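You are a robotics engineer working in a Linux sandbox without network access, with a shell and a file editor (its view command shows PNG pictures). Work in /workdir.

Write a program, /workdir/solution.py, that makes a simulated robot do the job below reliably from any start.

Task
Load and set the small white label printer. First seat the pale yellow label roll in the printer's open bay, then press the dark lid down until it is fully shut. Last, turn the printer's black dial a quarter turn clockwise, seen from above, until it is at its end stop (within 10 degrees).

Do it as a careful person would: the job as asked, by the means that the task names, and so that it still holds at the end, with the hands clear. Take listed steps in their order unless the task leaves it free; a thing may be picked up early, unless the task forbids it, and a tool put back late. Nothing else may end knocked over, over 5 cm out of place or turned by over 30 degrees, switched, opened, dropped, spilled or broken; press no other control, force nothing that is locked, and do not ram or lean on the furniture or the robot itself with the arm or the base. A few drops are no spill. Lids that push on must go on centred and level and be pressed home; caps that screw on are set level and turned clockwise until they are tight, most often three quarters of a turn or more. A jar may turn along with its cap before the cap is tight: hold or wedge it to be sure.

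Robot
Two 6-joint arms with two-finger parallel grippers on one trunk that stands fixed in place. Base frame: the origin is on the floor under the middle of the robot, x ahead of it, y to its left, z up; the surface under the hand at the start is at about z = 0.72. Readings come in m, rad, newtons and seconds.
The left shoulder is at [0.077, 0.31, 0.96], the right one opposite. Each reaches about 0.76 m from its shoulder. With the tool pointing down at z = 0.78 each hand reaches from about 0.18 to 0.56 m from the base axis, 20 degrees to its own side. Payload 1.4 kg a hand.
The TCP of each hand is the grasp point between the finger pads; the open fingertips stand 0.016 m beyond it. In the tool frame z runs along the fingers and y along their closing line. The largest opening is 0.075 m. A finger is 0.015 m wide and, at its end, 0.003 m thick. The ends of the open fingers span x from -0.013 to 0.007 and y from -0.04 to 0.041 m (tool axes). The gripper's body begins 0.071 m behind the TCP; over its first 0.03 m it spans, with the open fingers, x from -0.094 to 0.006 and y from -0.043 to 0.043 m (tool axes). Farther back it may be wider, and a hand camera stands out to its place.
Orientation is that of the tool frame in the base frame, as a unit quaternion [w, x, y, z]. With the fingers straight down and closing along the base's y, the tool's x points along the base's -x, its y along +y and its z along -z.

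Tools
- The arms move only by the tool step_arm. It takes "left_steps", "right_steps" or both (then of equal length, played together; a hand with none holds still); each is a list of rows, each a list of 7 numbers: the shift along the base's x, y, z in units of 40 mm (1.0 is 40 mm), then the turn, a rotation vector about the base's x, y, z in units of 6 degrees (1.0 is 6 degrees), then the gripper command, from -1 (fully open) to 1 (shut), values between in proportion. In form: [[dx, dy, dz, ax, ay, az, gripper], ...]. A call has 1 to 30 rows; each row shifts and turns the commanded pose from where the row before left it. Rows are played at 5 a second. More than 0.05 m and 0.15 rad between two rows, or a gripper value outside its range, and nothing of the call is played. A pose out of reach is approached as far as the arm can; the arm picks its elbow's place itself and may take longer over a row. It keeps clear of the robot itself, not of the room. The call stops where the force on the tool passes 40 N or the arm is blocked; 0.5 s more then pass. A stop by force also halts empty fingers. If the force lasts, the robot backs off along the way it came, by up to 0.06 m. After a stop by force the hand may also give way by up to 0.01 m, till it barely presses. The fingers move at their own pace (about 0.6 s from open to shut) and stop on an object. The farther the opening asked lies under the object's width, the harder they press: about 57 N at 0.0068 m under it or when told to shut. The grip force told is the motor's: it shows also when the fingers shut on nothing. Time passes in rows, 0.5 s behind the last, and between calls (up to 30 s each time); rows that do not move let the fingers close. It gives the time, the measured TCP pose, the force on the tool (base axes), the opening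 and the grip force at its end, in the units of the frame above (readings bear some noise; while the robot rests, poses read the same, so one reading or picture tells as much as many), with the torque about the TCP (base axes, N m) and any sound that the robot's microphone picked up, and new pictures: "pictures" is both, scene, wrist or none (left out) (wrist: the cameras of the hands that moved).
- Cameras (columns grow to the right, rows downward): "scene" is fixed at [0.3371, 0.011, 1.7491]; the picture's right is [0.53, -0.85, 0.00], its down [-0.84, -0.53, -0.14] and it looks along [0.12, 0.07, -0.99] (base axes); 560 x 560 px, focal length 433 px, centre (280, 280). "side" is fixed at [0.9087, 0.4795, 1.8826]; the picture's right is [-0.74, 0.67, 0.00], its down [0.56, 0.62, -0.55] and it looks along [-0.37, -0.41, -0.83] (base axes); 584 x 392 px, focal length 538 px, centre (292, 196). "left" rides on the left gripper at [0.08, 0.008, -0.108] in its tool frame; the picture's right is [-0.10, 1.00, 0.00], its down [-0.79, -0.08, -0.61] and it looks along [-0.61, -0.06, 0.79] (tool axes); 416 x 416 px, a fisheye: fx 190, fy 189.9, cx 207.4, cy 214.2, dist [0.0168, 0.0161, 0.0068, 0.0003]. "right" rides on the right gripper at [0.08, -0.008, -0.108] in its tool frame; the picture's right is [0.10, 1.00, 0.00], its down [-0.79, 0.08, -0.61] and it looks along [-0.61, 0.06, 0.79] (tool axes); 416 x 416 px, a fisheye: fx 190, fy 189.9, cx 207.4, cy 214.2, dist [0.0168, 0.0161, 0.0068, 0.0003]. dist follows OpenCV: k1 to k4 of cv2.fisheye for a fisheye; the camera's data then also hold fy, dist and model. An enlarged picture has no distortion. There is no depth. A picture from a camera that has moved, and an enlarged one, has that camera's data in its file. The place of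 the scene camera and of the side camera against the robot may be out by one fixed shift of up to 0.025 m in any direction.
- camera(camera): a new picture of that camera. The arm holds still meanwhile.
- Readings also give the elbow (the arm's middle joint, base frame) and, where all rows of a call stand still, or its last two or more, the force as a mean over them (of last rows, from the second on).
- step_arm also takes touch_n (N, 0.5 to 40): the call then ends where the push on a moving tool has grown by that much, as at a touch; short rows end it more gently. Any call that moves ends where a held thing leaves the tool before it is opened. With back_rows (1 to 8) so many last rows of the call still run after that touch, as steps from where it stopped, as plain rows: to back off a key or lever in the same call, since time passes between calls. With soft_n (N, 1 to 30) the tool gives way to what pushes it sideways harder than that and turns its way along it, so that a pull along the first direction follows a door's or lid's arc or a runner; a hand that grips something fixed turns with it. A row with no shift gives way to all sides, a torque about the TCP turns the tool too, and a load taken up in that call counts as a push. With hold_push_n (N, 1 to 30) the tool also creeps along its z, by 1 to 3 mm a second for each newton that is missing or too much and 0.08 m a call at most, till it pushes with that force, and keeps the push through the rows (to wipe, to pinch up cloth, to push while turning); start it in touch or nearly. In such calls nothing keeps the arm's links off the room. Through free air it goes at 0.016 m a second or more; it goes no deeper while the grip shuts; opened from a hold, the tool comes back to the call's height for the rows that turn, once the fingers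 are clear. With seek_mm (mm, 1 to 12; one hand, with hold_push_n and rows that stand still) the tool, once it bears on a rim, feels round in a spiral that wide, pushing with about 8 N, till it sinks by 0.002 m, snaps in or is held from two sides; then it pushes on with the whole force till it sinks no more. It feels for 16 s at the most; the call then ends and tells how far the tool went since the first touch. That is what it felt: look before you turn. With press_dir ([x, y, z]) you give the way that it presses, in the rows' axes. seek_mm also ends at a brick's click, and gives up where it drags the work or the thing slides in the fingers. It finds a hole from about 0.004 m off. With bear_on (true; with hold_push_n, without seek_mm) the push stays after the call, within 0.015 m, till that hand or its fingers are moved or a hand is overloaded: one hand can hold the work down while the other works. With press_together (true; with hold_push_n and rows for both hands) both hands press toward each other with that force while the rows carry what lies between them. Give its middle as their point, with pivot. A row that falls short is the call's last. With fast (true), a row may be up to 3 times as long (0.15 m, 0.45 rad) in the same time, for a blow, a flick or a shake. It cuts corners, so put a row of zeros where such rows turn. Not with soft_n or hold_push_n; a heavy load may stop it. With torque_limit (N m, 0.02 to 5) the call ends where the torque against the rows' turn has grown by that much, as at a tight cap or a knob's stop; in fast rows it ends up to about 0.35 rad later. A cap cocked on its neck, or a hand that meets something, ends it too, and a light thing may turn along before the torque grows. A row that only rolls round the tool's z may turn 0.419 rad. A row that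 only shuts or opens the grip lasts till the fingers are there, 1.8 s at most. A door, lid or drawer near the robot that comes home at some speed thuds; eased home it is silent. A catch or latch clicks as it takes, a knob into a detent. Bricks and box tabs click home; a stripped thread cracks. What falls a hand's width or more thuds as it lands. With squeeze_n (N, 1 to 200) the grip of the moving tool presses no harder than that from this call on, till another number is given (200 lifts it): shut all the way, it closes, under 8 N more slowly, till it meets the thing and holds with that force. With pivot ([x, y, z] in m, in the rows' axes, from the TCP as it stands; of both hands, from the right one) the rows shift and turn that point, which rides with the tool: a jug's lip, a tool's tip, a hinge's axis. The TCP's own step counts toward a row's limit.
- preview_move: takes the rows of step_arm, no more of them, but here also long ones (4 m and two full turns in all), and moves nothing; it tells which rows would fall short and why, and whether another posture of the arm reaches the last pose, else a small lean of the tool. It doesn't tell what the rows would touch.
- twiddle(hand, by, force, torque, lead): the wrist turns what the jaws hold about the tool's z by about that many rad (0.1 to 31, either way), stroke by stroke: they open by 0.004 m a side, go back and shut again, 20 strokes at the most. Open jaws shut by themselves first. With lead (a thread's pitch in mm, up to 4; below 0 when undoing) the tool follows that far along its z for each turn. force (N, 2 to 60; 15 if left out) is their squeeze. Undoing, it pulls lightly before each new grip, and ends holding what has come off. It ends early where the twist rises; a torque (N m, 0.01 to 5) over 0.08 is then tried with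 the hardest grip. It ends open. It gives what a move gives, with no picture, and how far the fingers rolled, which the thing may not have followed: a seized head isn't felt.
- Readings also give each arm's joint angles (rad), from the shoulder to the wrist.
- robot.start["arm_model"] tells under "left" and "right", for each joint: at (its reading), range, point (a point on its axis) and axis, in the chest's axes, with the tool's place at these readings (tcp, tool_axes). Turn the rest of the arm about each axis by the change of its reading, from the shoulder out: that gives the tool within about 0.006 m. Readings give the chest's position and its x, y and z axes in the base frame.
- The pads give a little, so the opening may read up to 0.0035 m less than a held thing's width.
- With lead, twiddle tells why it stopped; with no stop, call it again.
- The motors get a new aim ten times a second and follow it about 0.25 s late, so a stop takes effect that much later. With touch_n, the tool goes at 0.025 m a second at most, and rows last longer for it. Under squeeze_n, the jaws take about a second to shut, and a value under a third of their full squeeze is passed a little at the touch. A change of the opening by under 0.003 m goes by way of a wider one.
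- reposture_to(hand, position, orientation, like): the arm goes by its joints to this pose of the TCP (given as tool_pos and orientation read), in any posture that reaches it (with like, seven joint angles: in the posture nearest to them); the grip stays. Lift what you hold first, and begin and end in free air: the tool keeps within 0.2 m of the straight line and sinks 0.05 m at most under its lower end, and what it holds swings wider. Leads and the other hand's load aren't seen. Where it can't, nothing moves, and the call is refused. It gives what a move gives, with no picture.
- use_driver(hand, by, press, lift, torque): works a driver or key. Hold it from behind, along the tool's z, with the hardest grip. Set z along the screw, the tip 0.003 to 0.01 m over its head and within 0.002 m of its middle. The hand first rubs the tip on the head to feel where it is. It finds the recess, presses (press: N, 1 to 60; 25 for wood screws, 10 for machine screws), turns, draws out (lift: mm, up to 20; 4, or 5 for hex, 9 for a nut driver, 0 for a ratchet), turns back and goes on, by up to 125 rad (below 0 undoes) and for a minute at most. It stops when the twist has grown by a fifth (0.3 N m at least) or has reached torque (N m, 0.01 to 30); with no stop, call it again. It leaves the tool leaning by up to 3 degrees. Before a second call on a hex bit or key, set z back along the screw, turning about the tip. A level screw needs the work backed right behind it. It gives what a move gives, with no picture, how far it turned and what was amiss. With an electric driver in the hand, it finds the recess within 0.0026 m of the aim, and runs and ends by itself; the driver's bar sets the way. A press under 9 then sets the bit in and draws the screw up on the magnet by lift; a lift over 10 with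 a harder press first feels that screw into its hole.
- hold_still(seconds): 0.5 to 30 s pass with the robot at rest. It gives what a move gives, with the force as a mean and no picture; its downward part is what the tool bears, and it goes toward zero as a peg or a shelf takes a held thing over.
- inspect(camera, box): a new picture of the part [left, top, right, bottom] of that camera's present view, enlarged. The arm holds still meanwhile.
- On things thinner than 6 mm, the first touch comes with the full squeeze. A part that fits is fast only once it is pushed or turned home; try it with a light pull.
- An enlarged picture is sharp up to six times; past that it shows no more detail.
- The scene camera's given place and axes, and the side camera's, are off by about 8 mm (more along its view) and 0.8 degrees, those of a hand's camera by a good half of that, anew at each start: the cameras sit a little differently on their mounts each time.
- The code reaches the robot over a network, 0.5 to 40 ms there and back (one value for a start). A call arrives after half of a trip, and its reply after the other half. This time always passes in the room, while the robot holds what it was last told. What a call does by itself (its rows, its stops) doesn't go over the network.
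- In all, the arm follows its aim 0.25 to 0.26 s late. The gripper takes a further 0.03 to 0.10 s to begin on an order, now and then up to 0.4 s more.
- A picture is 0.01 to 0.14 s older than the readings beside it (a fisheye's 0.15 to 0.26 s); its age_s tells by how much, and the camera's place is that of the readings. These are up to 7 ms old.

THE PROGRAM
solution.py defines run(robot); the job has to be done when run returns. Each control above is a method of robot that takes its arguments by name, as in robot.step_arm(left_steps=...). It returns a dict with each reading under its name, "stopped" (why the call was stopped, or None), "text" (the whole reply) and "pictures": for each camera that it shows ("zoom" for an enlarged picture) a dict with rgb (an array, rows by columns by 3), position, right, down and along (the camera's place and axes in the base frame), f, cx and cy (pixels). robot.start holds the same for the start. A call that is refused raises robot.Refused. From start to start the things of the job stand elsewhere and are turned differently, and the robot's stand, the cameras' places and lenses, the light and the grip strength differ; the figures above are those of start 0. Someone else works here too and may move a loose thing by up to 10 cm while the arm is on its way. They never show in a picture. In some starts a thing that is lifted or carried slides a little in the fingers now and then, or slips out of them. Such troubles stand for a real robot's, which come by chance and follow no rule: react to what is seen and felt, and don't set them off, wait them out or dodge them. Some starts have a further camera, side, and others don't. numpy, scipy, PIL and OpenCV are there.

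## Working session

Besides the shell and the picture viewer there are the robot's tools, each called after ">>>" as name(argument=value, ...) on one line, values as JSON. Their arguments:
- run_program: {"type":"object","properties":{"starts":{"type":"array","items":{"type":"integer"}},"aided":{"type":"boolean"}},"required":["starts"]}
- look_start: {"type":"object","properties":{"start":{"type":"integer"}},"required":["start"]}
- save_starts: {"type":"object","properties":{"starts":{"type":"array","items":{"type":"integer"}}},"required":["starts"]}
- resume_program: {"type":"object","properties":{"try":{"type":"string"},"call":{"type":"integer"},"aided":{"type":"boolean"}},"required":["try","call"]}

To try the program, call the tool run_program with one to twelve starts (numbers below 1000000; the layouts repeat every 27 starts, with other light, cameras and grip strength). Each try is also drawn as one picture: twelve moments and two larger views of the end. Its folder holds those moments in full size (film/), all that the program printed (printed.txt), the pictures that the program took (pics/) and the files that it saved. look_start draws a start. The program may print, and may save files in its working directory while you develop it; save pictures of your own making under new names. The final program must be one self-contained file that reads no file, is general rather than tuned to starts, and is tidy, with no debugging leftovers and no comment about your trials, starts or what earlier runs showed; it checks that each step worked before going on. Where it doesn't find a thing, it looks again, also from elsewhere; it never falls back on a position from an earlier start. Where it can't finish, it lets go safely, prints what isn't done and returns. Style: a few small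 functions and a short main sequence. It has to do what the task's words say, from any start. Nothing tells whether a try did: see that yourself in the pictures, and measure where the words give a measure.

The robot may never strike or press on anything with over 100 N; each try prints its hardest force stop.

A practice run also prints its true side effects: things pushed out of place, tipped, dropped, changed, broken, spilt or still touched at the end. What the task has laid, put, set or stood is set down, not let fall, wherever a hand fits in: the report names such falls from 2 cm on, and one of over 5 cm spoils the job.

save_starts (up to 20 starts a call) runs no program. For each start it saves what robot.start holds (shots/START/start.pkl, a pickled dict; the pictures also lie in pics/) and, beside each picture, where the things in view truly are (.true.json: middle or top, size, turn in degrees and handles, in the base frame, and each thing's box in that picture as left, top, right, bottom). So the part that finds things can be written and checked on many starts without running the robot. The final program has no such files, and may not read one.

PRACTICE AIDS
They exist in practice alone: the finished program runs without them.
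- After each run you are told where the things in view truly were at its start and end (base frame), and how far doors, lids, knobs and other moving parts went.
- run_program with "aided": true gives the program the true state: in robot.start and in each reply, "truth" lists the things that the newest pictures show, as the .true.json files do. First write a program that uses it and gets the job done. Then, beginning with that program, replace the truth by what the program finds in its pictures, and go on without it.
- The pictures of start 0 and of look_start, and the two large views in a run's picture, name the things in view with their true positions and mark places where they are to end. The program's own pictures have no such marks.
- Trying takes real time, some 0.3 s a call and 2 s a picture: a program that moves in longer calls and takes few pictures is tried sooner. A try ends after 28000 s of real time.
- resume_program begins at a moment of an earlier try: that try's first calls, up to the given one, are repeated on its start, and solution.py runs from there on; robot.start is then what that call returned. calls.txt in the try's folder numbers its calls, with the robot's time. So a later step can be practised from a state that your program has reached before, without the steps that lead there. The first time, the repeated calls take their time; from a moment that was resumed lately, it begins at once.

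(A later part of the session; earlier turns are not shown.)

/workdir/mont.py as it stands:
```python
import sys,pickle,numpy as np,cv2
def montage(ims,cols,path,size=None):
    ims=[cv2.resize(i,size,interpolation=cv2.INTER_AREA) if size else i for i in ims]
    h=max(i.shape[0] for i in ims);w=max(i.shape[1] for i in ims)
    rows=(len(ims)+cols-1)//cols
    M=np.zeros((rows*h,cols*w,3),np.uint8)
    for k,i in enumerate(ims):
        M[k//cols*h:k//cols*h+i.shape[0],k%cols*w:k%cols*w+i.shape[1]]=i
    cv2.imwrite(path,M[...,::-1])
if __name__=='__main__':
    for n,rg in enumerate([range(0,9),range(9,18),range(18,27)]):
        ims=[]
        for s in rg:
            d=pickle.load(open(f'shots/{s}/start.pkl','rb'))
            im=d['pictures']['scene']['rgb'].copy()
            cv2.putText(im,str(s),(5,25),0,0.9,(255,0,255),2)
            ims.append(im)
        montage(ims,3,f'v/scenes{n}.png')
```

```bash
cd /workdir && for r in runs/009_*; do echo == $r; cut -c1-230 $r/printed.txt; done
```

```text
== runs/009_start0
[ 0.55622656 -0.05989185  0.72      ] [0.58671527 0.14443509 0.7425    ]
   mv l t 11.9 [ 0.5107 -0.0121  0.8953] err [-0.7  2.8  3.3] [-0.1 -0.   0.6] lag [0 0 0 0 0 0] F [-5.7  3.9 -0.3] M [-0.01 -0.01  0.04] w 0.0749 0.1 slack 0.052  
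  printer 0.67 [ 0.5481 -0.0485  0.72  ] dz 0.0088 skew [-0.2 -2.6  3.8]
plan 0.007880614648975172 44 0 0.006
   mv l t 15.4 [0.5766 0.1552 0.8769] err [-2.  -0.6 -5.6] [ 0.2  0.9 -0.4] lag [0 0 0 0 0 0] F [ 3.5 -1.9 -0.1] M [ 0.01  0.03 -0.03] w 0.0749 0.1 slack 0.104  
  roll 0.67 [0.5755 0.1548 0.7414]
   mv l t 17.9 [0.576  0.1538 0.8195] err [ 0.5 -1.   8.1] [-0.3 -0.5 -0.2] lag [0 0 0 0 0 0] F [ 0.8 -0.6  1.8] M [ 0.    0.06 -0.1 ] w 0.0749 0.1 slack 0.123  
  roll 0.67 [0.5754 0.1523 0.7407]
   mv l t 20.1 [0.5774 0.1522 0.7646] err [ 2.  -0.1  9.4] [-0.4 -0.4 -0.1] lag [0 0 0 0 0 0] F [-0.1 -0.8  1.8] M [ 0.03  0.08 -0.05] w 0.0749 0.1 slack 0.125  
   mv l t 21.2 [0.5751 0.1536 0.755 ] err [-0.3  1.3 -0.2] [ 0.1 -0.   0.1] lag [-2  0 -8  0  0  0] F [-1.6  1.   2.4] M [-0.01  0.02 -0.02] w 0.0749 0.0 slack 0.126  
  roll 0.36 [0.5745 0.1497 0.7409]
   mv l t 23.6 [0.5754 0.1536 0.7552] err [ 0.   1.3 -0. ] [ 0.1 -0.1  0.1] lag [-2  0 -8  0  0  0] F [-2.5  1.6  1.4] M [ 0.03  0.02 -0.01] w 0.0513 56.8 slack 0.126  
   mv l t 25.5 [0.5868 0.1503 0.7927] err [ -8.7   3.6 -22. ] [0.8 2.5 0.3] lag [-2  0 -8  0  0  0] F [ 1.1  0.8 -3.4] M [-0.07 -0.08 -0.03] w 0.0513 56.7 slack 0.126  
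   mv l t 28.4 [ 0.5407 -0.0371  0.8821] err [-2.1  6.1 -2. ] [0.5 0.7 0.5] lag [0 0 0 0 0 0] F [-6.2  4.2 -2. ] M [-0.01 -0.07  0.03] w 0.0511 55.6 slack 0.052  
   TRUE held [(' roll', [0.537, -0.038, 0.867], 107.0, 1), ('l lid', 105.0), (' dial', -30.0), ('inter', [0.546, -0.05, 0.759], -135.0, 0)]
held 0.048512169816454905 [ 0.0099 -0.004   0.0104] [ 0.0104 -0.0001  0.0085] [-0.7   0.   -0.72] [-0.71 -0.02 -0.7 ]
  printer 0.71 [ 0.5483 -0.0499  0.72  ] dz 0.0088 skew [ 0.3 -2.4  4. ]
   mv l t 31.1 [ 0.5783 -0.0755  0.8512] err [ -1.2   5.5 -11.6] [ 0.9  1.6 -0.3] lag [0 0 0 0 0 0] F [10.  -6.3  0.8] M [ 0.04  0.09 -0.05] w 0.0511 56.2 slack 0.005  
   mv l t 32.2 [ 0.5767 -0.0786  0.8523] err [ -2.8   2.4 -10.5] [0.8 0.9 0.1] lag [ 1 -4  9 -1 -1  0] F [ 2.  -0.7 -2.6] M [ 0.01  0.07 -0.03] w 0.0511 56.0 slack 0.007  
   mv l t 33.3 [ 0.5803 -0.0813  0.8618] err [ 0.8 -0.3 -1. ] [-0.  -0.2  0.1] lag [ 3 -6 18 -1 -2  0] F [ 4.  -2.9 -1.1] M [ 0.02  0.02 -0.02] w 0.0511 56.8 slack 0.006  
   mv l t 34.6 [ 0.582  -0.0848  0.8331] err [ 2.5 -3.8 20.3] [-1.  -1.6 -0. ] lag [ 3 -6 18 -1 -2  0] F [-6.2  5.8  0.2] M [-0.01  0.03 -0.02] w 0.0511 55.7 slack 0.014  
   mv l t 35.8 [ 0.5785 -0.0822  0.8134] err [-1.  -1.2  0.6] [-0.1 -0.2  0.1] lag [ 1 -3  2 -1 -1  0] F [-3.9  3.6 -0.2] M [0.05 0.01 0.01] w 0.0511 56.3 slack 0.015  
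   mv l t 37.1 [ 0.5798 -0.0835  0.7846] err [ 0.3 -2.5  4.8] [-0.3 -0.5  0.2] lag [ 1 -3  2 -1 -1  0] F [-0.5  0.   1.8] M [ 0.06  0.04 -0.04] w 0.0511 56.5 slack 0.016  
   mv l t 38.2 [ 0.5796 -0.082   0.7809] err [ 0.1 -1.   1.1] [-0.  -0.2  0.2] lag [ 1 -1 -2  0  0  0] F [-3.9  2.9  0.7] M [ 0.01 -0.01  0.  ] w 0.0511 55.8 slack 0.016  
   TRUE low [(' roll', [0.575, -0.083, 0.765], 107.0, 1), ('l lid', 105.0), (' dial', -30.0), ('inter', [0.546, -0.05, 0.759], -135.0, 0)]
   mv l t 39.3 [ 0.5782 -0.0804  0.7706] err [-1.3  0.6 -1.2] [0.3 0.3 0.2] lag [ 1 -1 -2  0  0  0] F [-4.   3.3  1.3] M [0.04 0.07 0.04] w 0.0511 56.4 slack 0.016  
   mv l t 40.4 [ 0.5793 -0.0809  0.7702] err [-0.2  0.1  2.4] [0.1 0.1 0.2] lag [ 1 -1 -2  0  0  0] F [-6.   4.5  2.5] M [0.05 0.03 0.  ] w 0.0511 56.8 slack 0.016  
   mv l t 41.5 [ 0.5809 -0.0824  0.7701] err [ 1.4 -1.4  6.3] [-0.2 -0.4  0.2] lag [ 1 -1 -2  0  0  0] F [-4.   2.3  2.6] M [ 0.07  0.1  -0.02] w 0.0511 56.2 slack 0.016  
   mv l t 42.7 [ 0.5825 -0.0833  0.7701] err [ 3.  -2.3 10.3] [-0.5 -0.8  0.3] lag [ 1 -1 -2  0  0  0] F [-2.8  1.5  2.1] M [0.07 0.1  0.05] w 0.0511 56.2 slack 0.016  
   TRUE down [(' roll', [0.578, -0.085, 0.755], 107.0, 1), ('l lid', 105.0), (' dial', -30.0), ('inter', [0.546, -0.05, 0.759], -135.0, 0)]
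   mv l t 44.6 [ 0.5833 -0.0838  0.7677] err [ 3.8 -2.8  7.9] [-0.6 -0.8  0.2] lag [ 1 -1 -2  0  0  0] F [-3.   1.3  1.9] M [0.03 0.03 0.01] w 0.0581 0.1 slack 0.015  
   mv l t 46.9 [ 0.5969 -0.0928  0.8327] err [ -1.6   1.5 -19.8] [0.6 1.1 0.2] lag [ 1 -1 -2  0  0  0] F [ 2.5 -1.9 -2.1] M [-0.01 -0.02 -0.04] w 0.0581 0.0 slack 0.016  
   TRUE out [(' roll', [0.578, -0.085, 0.754], 107.0, 0), ('l lid', 105.0), (' dial', -30.0), ('inter', [0.546, -0.05, 0.759], -135.0, 0)]
   mv l t 52.1 [0.2502 0.3308 1.0183] err [ 0.2  0.8 -1.7] [-0.2  0.2 -0. ] lag [0 0 0 0 0 0] F [ 1.4 -0.3 -0.5] M [-0.04 -0.05  0.04] w 0.0581 0.1 slack 0.150  
   TRUE seated [(' roll', [0.578, -0.085, 0.754], 107.0, 0), ('l lid', 105.0), (' dial', -30.0), ('inter', [0.546, -0.05, 0.759], -135.0, 0)]
   mv r t 54.8 [ 0.5153 -0.1638  0.9417] err [-4.5 -0.8  1.7] [-0.3  0.2 -0.5] lag [0 0 0 0 0 0] F [-6.  -0.9 -0.8] M [-0.02  0.01 -0.04] w 0.0 42.1 slack 0.063  
  printer 0.64 [ 0.5477 -0.054   0.72  ] dz 0.0051 skew [ 2.3  0.1 -1. ]
   mv r t 57.6 [ 0.6073 -0.1854  0.9565] err [-2.5 -0.2  2.1] [-0.2 -0.  -0.3] lag [0 0 0 0 0 0] F [-7.6  0.6 -1.2] M [-0.04  0.   -0.07] w 0.0 42.1 slack 0.042  
   mv r t 59.1 [ 0.6098 -0.1859  0.89  ] err [-1.3 -1.5  4.8] [ 0.6 -0.2 -0.4] lag [0 0 0 0 0 0] F [-4.8 -1.6  0.1] M [ 0.06  0.05 -0.02] w 0.0 42.6 slack 0.042  
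   mv r t 60.3 [ 0.6101 -0.1846  0.8861] err [-1.  -0.2  0.9] [ 0.2 -0.  -0.1] lag [ 1  1 -4  0  0  0] F [-5.4 -1.1 -0.4] M [ 0.05  0.06 -0.01] w 0.0 42.3 slack 0.041  
   mv r t 65.4 [ 0.5227 -0.0942  0.8394] err [ 0.  -1.8 -3. ] [0.1 0.5 0.3] lag [0 0 0 0 0 0] F [-0.4 -0.3  0.4] M [-0.01  0.03  0.04] w 0.0 41.8 slack 0.074  ['heard: thud']
   mv r t 66.5 [ 0.522  -0.0903  0.8331] err [ 2.  -0.7  3.3] [ 0.6 -0.4  0.3] lag [0 0 0 0 0 0] F [1.6 0.  1.3] M [0.   0.04 0.08] w 0.0 42.3 slack 0.079  
   mv r t 68.3 [ 0.5231 -0.0898  0.8232] err [ 3.1 -0.2 15.4] [ 0.6 -0.7  0.4] lag [0 0 0 0 0 0] F [ 0.6 -1.3  5. ] M [0.   0.1  0.06] w 0.0 42.6 slack 0.082  
   mv r t 70.4 [ 0.5332 -0.085   0.8729] err [ -2.9  -2.4 -10.7] [-0.4  1.   0. ] lag [0 0 0 0 0 0] F [ 0.   0.3 -1.7] M [0.02 0.02 0.03] w 0.0 42.5 slack 0.085  
   mv r t 74.1 [ 0.2518 -0.3292  1.0163] err [ 1.8  0.8 -3.7] [ 0.4  0.  -0.5] lag [0 0 0 0 0 0] F [1.7 0.7 0.9] M [ 0.02 -0.01 -0.07] w 0.0 42.6 slack 0.152  
   TRUE shut [(' roll', [0.578, -0.085, 0.754], 107.0, 0), ('l lid', -0.0), (' dial', -30.0)]
   mv l t 78.3 [0.5267 0.0048 0.873 ] err [-0.8  3.1  3.5] [-0.3  0.3  0.3] lag [0 0 0 0 0 0] F [-5.6  3.7  0.2] M [-0.04  0.05 -0.02] w 0.0361 0.1 slack 0.041  
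  printer 0.66 [ 0.5525 -0.0472  0.72  ] dz 0.0081 skew [ 0.5 -3.1  2.9]
  dial q 0.65 angle -29.7 [ 2.2 -1.  -1.6]
dial tilt 27
   mv l t 81.0 [0.5275 0.0094 0.8292] err [ 0.5 -0.5  5. ] [-0.  -0.5  0.2] lag [0 0 0 0 0 0] F [-6.5  3.  -0.2] M [-0.03 -0.02  0.04] w 0.0361 0.0 slack 0.032  
   mv l t 82.1 [0.5279 0.0092 0.8287] err [ 0.9 -0.7  4.5] [-0.1 -0.5 -0.2] lag [ 0  0 -4  0  0  0] F [-2.9  1.5  1.1] M [ 0.04 -0.03  0.05] w 0.0361 0.1 slack 0.032  
   mv l t 83.2 [0.5274 0.0105 0.8228] err [ 0.4  0.6 -1.4] [ 0.1  0.3 -0. ] lag [-1  1 -8  0  1  0] F [-9.9  7.2 -0.3] M [-0.05 -0.08  0.03] w 0.0361 0.1 slack 0.031  
  printer 0.63 [ 0.5493 -0.0459  0.72  ] dz 0.0094 skew [ 2.  -2.6  3.8]
  dial q 0.67 angle -28.8 [ 5.5 -2.4  0.7]
   mv l t 86.0 [0.5254 0.0125 0.7954] err [1.5 1.1 1.2] [-0.6  0.1 -0.2] lag [-1  1 -8  0  1  0] F [-1.2  0.7  1.7] M [ 0.    0.04 -0.04] w 0.0361 0.1 slack 0.041  
   mv l t 88.3 [0.5247 0.0107 0.7945] err [ 0.8 -0.7  0.3] [-1.   0.4 -0.1] lag [-1  1 -8  0  1  0] F [-4.3  4.3  2.8] M [-0.12 -0.09  0.  ] w 0.0279 9.1 slack 0.041  
   TRUE gripped [(' roll', [0.578, -0.085, 0.754], 107.0, 0), ('l lid', -0.0), (' dial', -29.5), ('inter', [0.546, -0.05, 0.759], -135.0, 0)]
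   mv l t 89.8 [0.5244 0.0117 0.7941] err [ 0.  -0.7 -0.1] [-0.2  0.4  0.3] lag [-1  1 -8  0  1  0] F [ 3.3 -3.   2.4] M [0.02 0.05 0.08] w 0.0279 9.3 slack 0.043  
   at -17 [-0.   0.7  0.1  0.2 -0.4 -0.3]
   TRUE turn [(' roll', [0.578, -0.085, 0.754], 107.0, 0), ('l lid', -0.0), (' dial', -18.5), ('inter', [0.546, -0.05, 0.759], -135.0, 0)]
   mv l t 91.4 [0.5243 0.0124 0.7937] err [-0.7 -0.9 -0.5] [-0.3  0.5  0.2] lag [-1  1 -8  0  1  0] F [ 2.6 -2.   2.1] M [ 0.03 -0.03  0.07] w 0.0279 9.6 slack 0.044  
   at -6 [ 0.7  0.9  0.5  0.3 -0.4 -0.2]
   TRUE turn [(' roll', [0.578, -0.085, 0.754], 107.0, 0), ('l lid', -0.0), (' dial', -6.8), ('inter', [0.546, -0.05, 0.759], -135.0, 0)]
   mv l t 93.0 [0.5244 0.0131 0.7934] err [-1.4 -1.  -0.8] [-0.6  0.5  0.4] lag [-1  1 -8  0  1  0] F [-6.6  2.8  0.8] M [-0.04 -0.1   0.09] w 0.0279 9.0 slack 0.043  
   at 6 [ 1.4  1.   0.8  0.6 -0.5 -0.4]
   TRUE turn [(' roll', [0.578, -0.085, 0.754], 107.0, 0), ('l lid', -0.0), (' dial', 4.5), ('inter', [0.546, -0.05, 0.759], -135.0, 0)]
   mv l t 94.5 [0.5247 0.0136 0.7937] err [-2.  -1.1 -0.5] [-0.5  0.8  0.6] lag [-1  1 -8  0  1  0] F [-7.8  3.3  1.1] M [ 0.03 -0.08  0.07] w 0.0279 10.0 slack 0.038  
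   at 18 [ 2.   1.1  0.5  0.5 -0.8 -0.6]
   TRUE turn [(' roll', [0.578, -0.085, 0.754], 107.0, 0), ('l lid', -0.0), (' dial', 15.8), ('inter', [0.546, -0.05, 0.759], -135.0, 0)]
   mv l t 96.1 [0.5251 0.0143 0.7937] err [-2.6 -0.8 -0.5] [-0.5  0.8  0.6] lag [-1  1 -8  0  1  0] F [-6.2  3.4  0.9] M [ 0.01 -0.03  0.08] w 0.0279 10.0 slack 0.031  
   at 29 [ 2.6  0.8  0.5  0.5 -0.8 -0.5]
   TRUE turn [(' roll', [0.578, -0.085, 0.754], 107.0, 0), ('l lid', -0.0), (' dial', 27.3), ('inter', [0.546, -0.05, 0.759], -135.0, 0)]
   mv l t 97.6 [0.525  0.0148 0.7938] err [-3.3 -0.5 -0.3] [-0.6  1.   0.5] lag [-1  1 -8  0  1  0] F [-5.4  2.9  1.1] M [-0.08 -0.04  0.06] w 0.028 10.3 slack 0.029  
   at 41 [ 3.3  0.5  0.3  0.6 -1.  -0.5]
   TRUE turn [(' roll', [0.578, -0.085, 0.754], 107.0, 0), ('l lid', -0.0), (' dial', 38.5), ('inter', [0.546, -0.05, 0.759], -135.0, 0)]
   mv l t 99.2 [0.525  0.0155 0.7943] err [-3.9  0.1  0.2] [-0.3  1.3  0.3] lag [-1  1 -8  0  1  0] F [-4.   1.1  2.2] M [0.04 0.04 0.02] w 0.0279 10.2 slack 0.026  
   at 52 [ 3.9 -0.1 -0.2  0.3 -1.3 -0.3]
   TRUE turn [(' roll', [0.578, -0.085, 0.754], 107.0, 0), ('l lid', -0.0), (' dial', 49.9), ('inter', [0.546, -0.05, 0.759], -135.0, 0)]
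   mv l t 100.7 [0.5245 0.0154 0.7947] err [-4.7 -0.2  0.7] [-0.3  1.7  0.9] lag [-1  1 -8  0  1  0] F [ 3.8 -2.1  2.6] M [ 0.04 -0.03  0.08] w 0.0281 10.6 slack 0.027  
   at 64 [ 4.7  0.2 -0.7  0.3 -1.7 -0.9]
   TRUE turn [(' roll', [0.578, -0.085, 0.754], 107.0, 0), ('l lid', -0.0), (' dial', 55.7), ('inter', [0.546, -0.05, 0.759], -135.0, 0)]
   mv l t 102.5 [0.5254 0.015  0.7948] err [-3.8 -0.6  0.8] [-0.5  1.5  0.4] lag [-1  1 -8  0  1  0] F [-3.4  1.5  2. ] M [0.04 0.   0.05] w 0.0303 0.3 slack 0.027  
   mv l t 104.4 [0.5399 0.0085 0.8412] err [ -4.6   1.2 -16.8] [0.1 2.3 0.1] lag [-1  1 -8  0  1  0] F [ 2.7 -2.8 -0.7] M [-0.01  0.02  0.05] w 0.0303 0.2 slack 0.026  
   TRUE off [(' roll', [0.579, -0.085, 0.754], 107.0, 0), ('l lid', -0.0), (' dial', 56.0), ('inter', [0.546, -0.05, 0.759], -135.0, 0)]
  printer 0.64 [ 0.5471 -0.0441  0.72  ] dz 0.0068 skew [-1.7 -1.   5. ]
  dial q 0.47 angle 60.6 [-0.2 -2.4 -2. ]
   mv l t 111.6 [0.2529 0.3291 1.0203] err [ 2.9 -0.9  0.3] [-0.1 -0.5 -0.1] lag [0 0 0 0 0 0] F [2.6 0.4 1.5] M [-0.01 -0.02 -0.02] w 0.0303 0.0 slack 0.148  
   TRUE end [(' roll', [0.579, -0.085, 0.754], 107.0, 0), ('l lid', -0.0), (' dial', 56.0)]
== runs/009_start4
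[ 0.55767162 -0.10804336  0.72      ] [0.58145594 0.14970547 0.7425    ]
   mv l t 11.7 [ 0.5128 -0.0594  0.8957] err [-0.1  3.6  3.7] [-0.3 -0.1  0.4] lag [0 0 0 0 0 0] F [-5.8  3.9 -0.6] M [0.05 0.02 0.05] w 0.0752 0.1 slack 0.055  
  printer 0.67 [ 0.5396 -0.1315  0.72  ] dz -0.0111 skew [-2.5  5.1 -1.2]
plan 0.005414705452612963 48 0 0.006
   mv l t 15.3 [0.5634 0.1255 0.8768] err [ 0.  -0.8 -5.7] [ 0.5  0.6 -0.2] lag [0 0 0 0 0 0] F [ 5.6 -1.7 -1. ] M [ 0.02  0.03 -0.05] w 0.0752 0.0 slack 0.150  
  roll 0.68 [0.5645 0.1325 0.7455]
   mv l t 17.9 [0.5669 0.1314 0.8226] err [ 2.4 -1.1  7. ] [-0.1 -0.6 -0.3] lag [0 0 0 0 0 0] F [ 1.1 -0.9  2. ] M [0.05 0.   0.  ] w 0.0752 0.0 slack 0.165  
  roll 0.66 [0.5643 0.1334 0.7449]
   mv l t 20.1 [0.5671 0.1321 0.7664] err [ 2.8 -1.3  7.6] [-0.2 -0.7 -0.2] lag [0 0 0 0 0 0] F [ 0.  -0.6  2.1] M [0.04 0.02 0.02] w 0.0752 0.1 slack 0.170  
   mv l t 21.2 [0.5649 0.1328 0.7593] err [ 0.6 -0.6  0.5] [-0.1 -0.2 -0. ] lag [-2  1 -6  0  1  0] F [ 0.8 -0.7  0.8] M [0.   0.08 0.03] w 0.0752 0.1 slack 0.170  
  roll 0.29 [0.5648 0.1329 0.7446]
   mv l t 23.9 [0.5647 0.1326 0.7592] err [ 0.4 -0.8  0.4] [-0.1 -0.2 -0. ] lag [-2  1 -6  0  1  0] F [-0.4 -0.5  1.3] M [0.05 0.12 0.02] w 0.0507 58.0 slack 0.170  
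   mv l t 25.8 [0.5755 0.1294 0.8022] err [ -7.3   1.8 -20.2] [ 0.8  2.7 -0. ] lag [-2  1 -6  0  1  0] F [-0.6  0.  -1.5] M [ 0.   -0.04 -0.01] w 0.0507 57.8 slack 0.170  
   mv l t 29.1 [ 0.5334 -0.1225  0.8822] err [-0.9  3.6 -1.2] [0.2 0.5 0.7] lag [0 0 0 0 0 0] F [-6.4  4.6 -2.2] M [-0.06 -0.06  0.03] w 0.0507 57.6 slack 0.051  
   TRUE held [(' roll', [0.539, -0.113, 0.863], 91.0, 1), ('l lid', 105.0), (' dial', -30.0), ('inter', [0.546, -0.121, 0.759], -135.0, 0)]
held 0.1387957098719838 [0.0108 0.0003 0.0097] [0.0114 0.0001 0.008 ] [-0.75 -0.   -0.67] [-0.75 -0.   -0.66]
  printer 0.65 [ 0.5384 -0.1297  0.72  ] dz -0.0155 skew [-2.6  5.4 -1.2]
   mv l t 32.1 [ 0.5737 -0.1604  0.8674] err [4.2 0.7 4.1] [-0.7 -0.8  0.5] lag [0 0 0 0 0 0] F [-10.9   9.2  -1. ] M [-0.13 -0.14  0.05] w 0.0507 57.9 slack 0.006  
   mv l t 33.2 [ 0.5652 -0.1565  0.8517] err [ -4.3   4.6 -11.6] [1.3 1.6 0.2] lag [-3 -1 -3  1  1  0] F [-8.8  7.7 -3.2] M [-0.06 -0.05  0.03] w 0.0507 58.1 slack 0.006  
   mv l t 34.4 [ 0.5694 -0.1609  0.8663] err [-0.1  0.2  3. ] [0. 0. 0.] lag [ 0 -4  6  0 -1 -1] F [-7.5  6.8 -0.8] M [-0.06 -0.03  0.03] w 0.0507 58.3 slack 0.004  
   mv l t 35.7 [ 0.5679 -0.1595  0.7977] err [ -1.6   1.6 -15.6] [1.  1.2 0.1] lag [ 0 -4  6  0 -1 -1] F [ 11.6 -10.8  -2.8] M [0.05 0.08 0.07] w 0.0507 58.1 slack 0.010  
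   mv l t 36.8 [ 0.5686 -0.1603  0.8104] err [-0.9  0.8 -2.9] [ 0.2  0.3 -0.1] lag [ 1 -6 18 -1 -2 -1] F [ 8.3 -6.5 -2. ] M [0.08 0.06 0.03] w 0.0507 57.8 slack 0.012  
   mv l t 38.2 [ 0.5709 -0.1633  0.7963] err [ 1.4 -2.2 16. ] [-0.9 -0.9 -0.1] lag [ 1 -6 18 -1 -2 -1] F [ 2.1 -0.6 -0.2] M [-0.01 -0.01  0.03] w 0.0507 57.8 slack 0.015  
   mv l t 39.3 [ 0.5697 -0.1618  0.7859] err [ 0.2 -0.7  5.6] [-0.3 -0.3 -0.2] lag [ 0 -4  6 -1 -1 -1] F [-3.1  2.6  0.4] M [0.01 0.01 0.03] w 0.0507 57.8 slack 0.015  
   mv l t 40.5 [ 0.5694 -0.162   0.7836] err [-0.1 -0.9  3.3] [-0.2 -0.5 -0.2] lag [ 0 -3  1  0 -1  0] F [-3.9  4.1  1.2] M [0.   0.02 0.05] w 0.0507 58.0 slack 0.015  
   mv l t 41.6 [ 0.5683 -0.1606  0.7761] err [-1.2  0.5 -4.2] [ 0.3  0.3 -0. ] lag [ 0 -3 -1  0  0  0] F [-7.8  6.7  0.4] M [-0.07 -0.04  0.  ] w 0.0507 57.6 slack 0.014  
   mv l t 42.7 [ 0.5695 -0.1619  0.7778] err [ 0.  -0.8 -2.5] [ 0.3  0.3 -0. ] lag [ 1 -3  2  0 -1  0] F [ 3.3 -2.9 -0.1] M [-0.01  0.04  0.02] w 0.0507 57.5 slack 0.012  
   TRUE low [(' roll', [0.573, -0.15, 0.762], 90.0, 1), ('l lid', 105.0), (' dial', -30.0), ('inter', [0.546, -0.121, 0.759], -135.0, 0)]
   mv l t 43.9 [ 0.5704 -0.1625  0.7767] err [ 0.9 -1.4  4.4] [-0.   0.  -0.2] lag [ 1 -3  2  0 -1  0] F [-3.4  2.1  1.4] M [-0.02  0.02  0.01] w 0.0507 58.2 slack 0.013  
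   mv l t 45.1 [ 0.571  -0.1629  0.775 ] err [ 1.5 -1.8  6.7] [-0.1 -0.2 -0.2] lag [ 1 -3  2  0 -1  0] F [-0.2  0.1  1.3] M [ 0.02  0.11 -0.02] w 0.0507 57.9 slack 0.013  
   mv l t 46.2 [ 0.5702 -0.1623  0.77  ] err [ 0.7 -1.2  5.7] [-0.1 -0.1 -0.1] lag [ 1 -3  2  0 -1  0] F [-5.2  4.5  1.7] M [ 0.02  0.08 -0.03] w 0.0507 57.8 slack 0.013  
   mv l t 47.4 [ 0.5713 -0.1631  0.7699] err [ 1.8 -2.   9.6] [-0.3 -0.4 -0. ] lag [ 1 -3  2  0 -1  0] F [-1.   1.7  1.2] M [0.06 0.11 0.02] w 0.0507 58.4 slack 0.013  
   TRUE down [(' roll', [0.575, -0.152, 0.755], 90.0, 0), ('l lid', 105.0), (' dial', -30.0), ('inter', [0.546, -0.121, 0.759], -135.0, 0)]
   mv l t 49.3 [ 0.5737 -0.1651  0.7706] err [ 4.2 -4.  10.3] [-1.  -1.1 -0.1] lag [ 1 -3  2  0 -1  0] F [ 2.  -1.6  2. ] M [ 0.08  0.04 -0.03] w 0.0582 0.0 slack 0.013  
   mv l t 51.7 [ 0.5832 -0.1734  0.8414] err [ -0.2  -0.2 -15.1] [ 0.4  0.4 -0. ] lag [ 1 -3  2  0 -1  0] F [-1.8  0.6 -1.7] M [ 0.   -0.03  0.03] w 0.0582 0.2 slack 0.015  
   TRUE out [(' roll', [0.575, -0.152, 0.754], 90.0, 0), ('l lid', 105.0), (' dial', -30.0), ('inter', [0.546, -0.121, 0.759], -135.0, 0)]
   mv l t 57.0 [0.2503 0.328  1.016 ] err [ 0.3 -2.  -4. ] [-0.4  0.5 -0.1] lag [0 0 0 0 0 0] F [-0.7 -0.8 -1.7] M [-0.04 -0.05  0.02] w 0.0582 0.1 slack 0.145  
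   TRUE seated [(' roll', [0.575, -0.152, 0.754], 90.0, 0), ('l lid', 105.0), (' dial', -30.0), ('inter', [0.546, -0.121, 0.759], -135.0, 0)]
   mv r t 59.9 [ 0.506  -0.2425  0.9417] err [-3.8  0.3  1.7] [-0.1  0.5 -0.1] lag [0 0 0 0 0 0] F [-4.9 -0.4 -1.2] M [-0.03  0.05 -0.07] w 0.0001 44.4 slack 0.082  
  printer 0.63 [ 0.5489 -0.1225  0.72  ] dz 0.0055 skew [0.3 0.7 1. ]
   mv r t 62.7 [ 0.6096 -0.2516  0.958 ] err [-2.   1.9  3.3] [-0.3  0.  -0.1] lag [0 0 0 0 0 0] F [-7.2  0.1 -2.4] M [-0.02 -0.01  0.01] w 0.0001 44.0 slack 0.040  
   mv r t 64.2 [ 0.6118 -0.2536  0.8887] err [-1.3 -1.   3.1] [ 0.4  0.  -0.6] lag [0 0 0 0 0 0] F [-5.4 -0.7 -1.1] M [ 0.05  0.01 -0.03] w 0.0001 44.1 slack 0.038  
   mv r t 69.4 [ 0.5238 -0.1633  0.841 ] err [-0.2 -2.3 -1.4] [ 0.   0.5 -0.1] lag [0 0 0 0 0 0] F [3.7 0.6 0. ] M [0.   0.06 0.07] w 0.0001 44.1 slack 0.098  ['heard: thud']
   mv r t 70.5 [ 0.5226 -0.159   0.8337] err [ 1.4 -0.8  3.8] [ 0.1 -0.2 -0.1] lag [0 0 0 0 0 0] F [2.6 0.  1.6] M [0.01 0.05 0.01] w 0.0001 45.2 slack 0.103  
   mv r t 72.3 [ 0.524  -0.1586  0.8254] err [ 2.8 -0.4 17.5] [ 0.2 -0.7 -0.1] lag [0 0 0 0 0 0] F [ 1.2 -0.5  7.6] M [-0.04  0.1   0.05] w 0.0001 44.3 slack 0.106  
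   mv r t 74.4 [ 0.5359 -0.1554  0.8745] err [-3.2 -2.4 -9.9] [-0.5  1.2 -0.1] lag [0 0 0 0 0 0] F [ 2.   1.1 -1.5] M [-0.01  0.    0.02] w 0.0001 44.5 slack 0.109  
   mv r t 78.0 [ 0.2512 -0.3289  1.0181] err [ 1.2  1.1 -1.9] [0.2 0.1 0.1] lag [0 0 0 0 0 0] F [ 0.2  1.5 -1. ] M [ 0.   -0.02 -0.02] w 0.0001 44.1 slack 0.153  
   TRUE shut [(' roll', [0.575, -0.152, 0.754], 90.0, 0), ('l lid', -0.0), (' dial', -30.0), ('inter', [0.546, -0.121, 0.759], -135.0, 0)]
   mv l t 82.4 [ 0.5288 -0.067   0.8742] err [ 0.1 -0.1  4.7] [-0.7 -0.3 -0. ] lag [0 0 0 0 0 0] F [-5.9  5.6 -0.1] M [-0.06 -0.02  0.01] w 0.036 0.1 slack 0.042  
  printer 0.6 [ 0.5408 -0.1316  0.72  ] dz -0.0088 skew [-4.   3.1  0.3]
  dial q 0.45 angle -24.8 [ 2.2  0.2 -1.5]
dial tilt 30
   mv l t 85.2 [ 0.5142 -0.0739  0.827 ] err [-0.6 -0.2  3.2] [-0.1 -0.6  0.4] lag [0 0 0 0 0 0] F [-6.8  5.2  0. ] M [-0.01 -0.04  0.03] w 0.036 0.0 slack 0.034  
  printer 0.6 [ 0.5424 -0.1309  0.72  ] dz -0.0084 skew [-3.6  3.6  0.3]
  dial q 0.46 angle -25.0 [ 3.6 -0.5 -0.6]
   mv l t 88.0 [ 0.5172 -0.076   0.8007] err [ 0.9 -2.9  6.8] [-0.8 -0.6  0.2] lag [0 0 0 0 0 0] F [ 0.7 -2.9  0.6] M [0.05 0.04 0.06] w 0.036 0.1 slack 0.038  
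   mv l t 89.2 [ 0.5159 -0.0743  0.7949] err [-0.4 -1.2  1. ] [-0.3 -0.2 -0.1] lag [-1  2 -5  1  0  0] F [ 0.5 -0.7  1.4] M [-0.04  0.07  0.01] w 0.036 0.0 slack 0.039  
   mv l t 93.0 [ 0.5173 -0.0736  0.7961] err [ 1.  -0.5  2.2] [-0.  -0.4 -0.2] lag [-1  2 -5  1  0  0] F [-0.2  0.1  1.3] M [-0.04  0.02  0.  ] w 0.0069 35.0 slack 0.038  
   TRUE gripped [(' roll', [0.575, -0.152, 0.754], 90.0, 0), ('l lid', -0.0), (' dial', -25.3), ('inter', [0.546, -0.121, 0.759], -135.0, 0)]
   mv l t 94.4 [ 0.5187 -0.0724  0.7967] err [ 1.8 -0.4  2.8] [ 0.2 -0.5  0.3] lag [-1  2 -5  1  0  0] F [ 4.  -3.8  3.3] M [ 0.13 -0.02  0.09] w 0.0069 35.6 slack 0.039  
   at -14 [-1.8  0.4 -2.8 -0.2  0.5 -0.3]
   TRUE turn [(' roll', [0.575, -0.152, 0.754], 90.0, 0), ('l lid', -0.0), (' dial', -15.0), ('inter', [0.546, -0.121, 0.759], -135.0, 0)]
   mv l t 95.8 [ 0.5192 -0.0714  0.7967] err [ 1.6 -0.4  2.8] [ 0.1 -1.   0. ] lag [-1  2 -5  1  0  0] F [-7.3  6.2  0.9] M [-0.01 -0.24  0.09] w 0.0069 35.5 slack 0.038  
   at -3 [-1.6  0.4 -2.8 -0.1  0.9 -0. ]
   TRUE turn [(' roll', [0.575, -0.152, 0.754], 90.0, 0), ('l lid', -0.0), (' dial', -3.6), ('inter', [0.546, -0.121, 0.759], -135.0, 0)]
   mv l t 97.2 [ 0.5205 -0.0708  0.7972] err [ 2.  -0.6  3.3] [ 0.1 -1.2 -0.1] lag [-1  2 -5  1  0  0] F [-12.4   8.8   1.4] M [-0.06 -0.47  0.05] w 0.0069 35.0 slack 0.032  
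   at 8 [-2.   0.6 -3.3 -0.1  1.2  0.1]
   TRUE turn [(' roll', [0.575, -0.152, 0.754], 90.0, 0), ('l lid', -0.0), (' dial', 7.7), ('inter', [0.546, -0.121, 0.759], -135.0, 0)]
   mv l t 98.8 [ 0.5216 -0.0714  0.7974] err [ 2.8 -1.5  3.6] [-0.5 -0.5  0.5] lag [-1  2 -5  1  0  0] F [-1.7  1.2  1.9] M [0.11 0.16 0.05] w 0.0069 35.4 slack 0.026  
   at 20 [-2.8  1.5 -3.6  0.5  0.5 -0.5]
   TRUE turn [(' roll', [0.575, -0.152, 0.754], 90.0, 0), ('l lid', -0.0), (' dial', 18.3), ('inter', [0.546, -0.121, 0.759], -135.0, 0)]
   mv l t 100.3 [ 0.5211 -0.0719  0.7974] err [ 2.2 -2.3  3.7] [-1.2  0.1  0.6] lag [-1  2 -5  1  0  0] F [-5.7  3.   0.6] M [0.02 0.32 0.08] w 0.0069 36.1 slack 0.026  
   at 31 [-2.2  2.3 -3.7  1.2 -0.1 -0.6]
   TRUE turn [(' roll', [0.575, -0.152, 0.754], 90.0, 0), ('l lid', -0.0), (' dial', 29.4), ('inter', [0.546, -0.121, 0.759], -135.0, 0)]
   mv l t 101.9 [ 0.521  -0.0728  0.7978] err [ 2.  -3.7  4.2] [-1.5  0.4  0.9] lag [-1  2 -5  1  0  0] F [ 1.3 -0.6  2.7] M [0.02 0.46 0.06] w 0.0075 38.2 slack 0.026  
   at 42 [-2.   3.7 -4.2  1.5 -0.4 -0.9]
   TRUE turn [(' roll', [0.575, -0.152, 0.754], 90.0, 0), ('l lid', -0.0), (' dial', 40.8), ('inter', [0.546, -0.121, 0.759], -135.0, 0)]
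   mv l t 103.5 [ 0.522  -0.0714  0.798 ] err [ 2.5 -2.9  4.6] [-1.3  0.3  1. ] lag [-1  2 -5  1  0  0] F [ 0.6 -0.2  1.7] M [0.14 0.51 0.09] w 0.0078 40.7 slack 0.025  
   at 53 [-2.5  2.9 -4.6  1.3 -0.3 -0.9]
   TRUE turn [(' roll', [0.576, -0.151, 0.755], 90.0, 0), ('l lid', -0.0), (' dial', 52.7), ('inter', [0.546, -0.12, 0.759], -134.0, 0)]
   mv l t 105.1 [ 0.5226 -0.0711  0.799 ] err [ 2.7 -3.3  5.9] [-1.5  0.9  2.5] lag [-1  2 -5  1  0  0] F [ 1.4 -2.2  1.9] M [0.19 0.62 0.5 ] w 0.0082 42.5 slack 0.025  
   at 64 [-2.7  3.3 -5.9  1.5 -0.9 -2.5]
   TRUE turn [(' roll', [0.575, -0.153, 0.755], 89.0, 0), ('l lid', -0.0), (' dial', 60.0), ('inter', [0.545, -0.122, 0.76], -135.0, 0)]
   mv l t 107.1 [ 0.5289 -0.0746  0.802 ] err [ 9.  -6.8  8.9] [-2.1 -1.9 -0. ] lag [-1  2 -5  1  0  0] F [-0.1 -0.8  2.1] M [-0.01  0.01  0.06] w 0.03 0.0 slack 0.025  
   mv l t 109.1 [ 0.5292 -0.0733  0.8424] err [ -2.9   2.8 -17.3] [ 0.7  1.3 -0.4] lag [-1  2 -5  1  0  0] F [ 7.1 -4.4 -1.2] M [0.   0.04 0.  ] w 0.0301 0.0 slack 0.026  
   TRUE off [(' roll', [0.574, -0.153, 0.754], 89.0, 0), ('l lid', -0.0), (' dial', 59.8), ('inter', [0.545, -0.122, 0.759], -135.0, 0)]
  printer 0.58 [ 0.5441 -0.1321  0.72  ] dz -0.0122 skew [ 2.9  6.8 -3.1]
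  dial q 0.50 angle 59.6 [-0.1 -0.5 -1.9]
   mv l t 116.1 [0.2496 0.3287 1.0169] err [-0.4 -1.3 -3.1] [-0.2  0.2 -0.4] lag [0 0 0 0 0 0] F [-1.2 -1.2 -1.1] M [-0.01 -0.01 -0.04] w 0.0301 0.2 slack 0.153  
   TRUE end [(' roll', [0.574, -0.153, 0.754], 89.0, 0), ('l lid', -0.0), (' dial', 59.8), ('inter', [0.545, -0.122, 0.759], -135.0, 0)]
```

```bash
cd /workdir && python - <<'E'
import glob,cv2
from mont import montage
ims=[]
for r,ks in(('009_start0',(7,8,11,13,15,16)),('009_start4',(8,11,12,13,14,15))):
    fs=sorted(glob.glob(f'runs/{r}/fit*.jpg'));print(len(fs))
    for k in ks:
        im=cv2.imread(fs[k])[...,::-1];c=im[30:500,150:680].copy();c[:50,:230]=im[:50,:230];ims.append(c)
montage(ims,4,'v/fits.png')
E
```

```text
17
17
```

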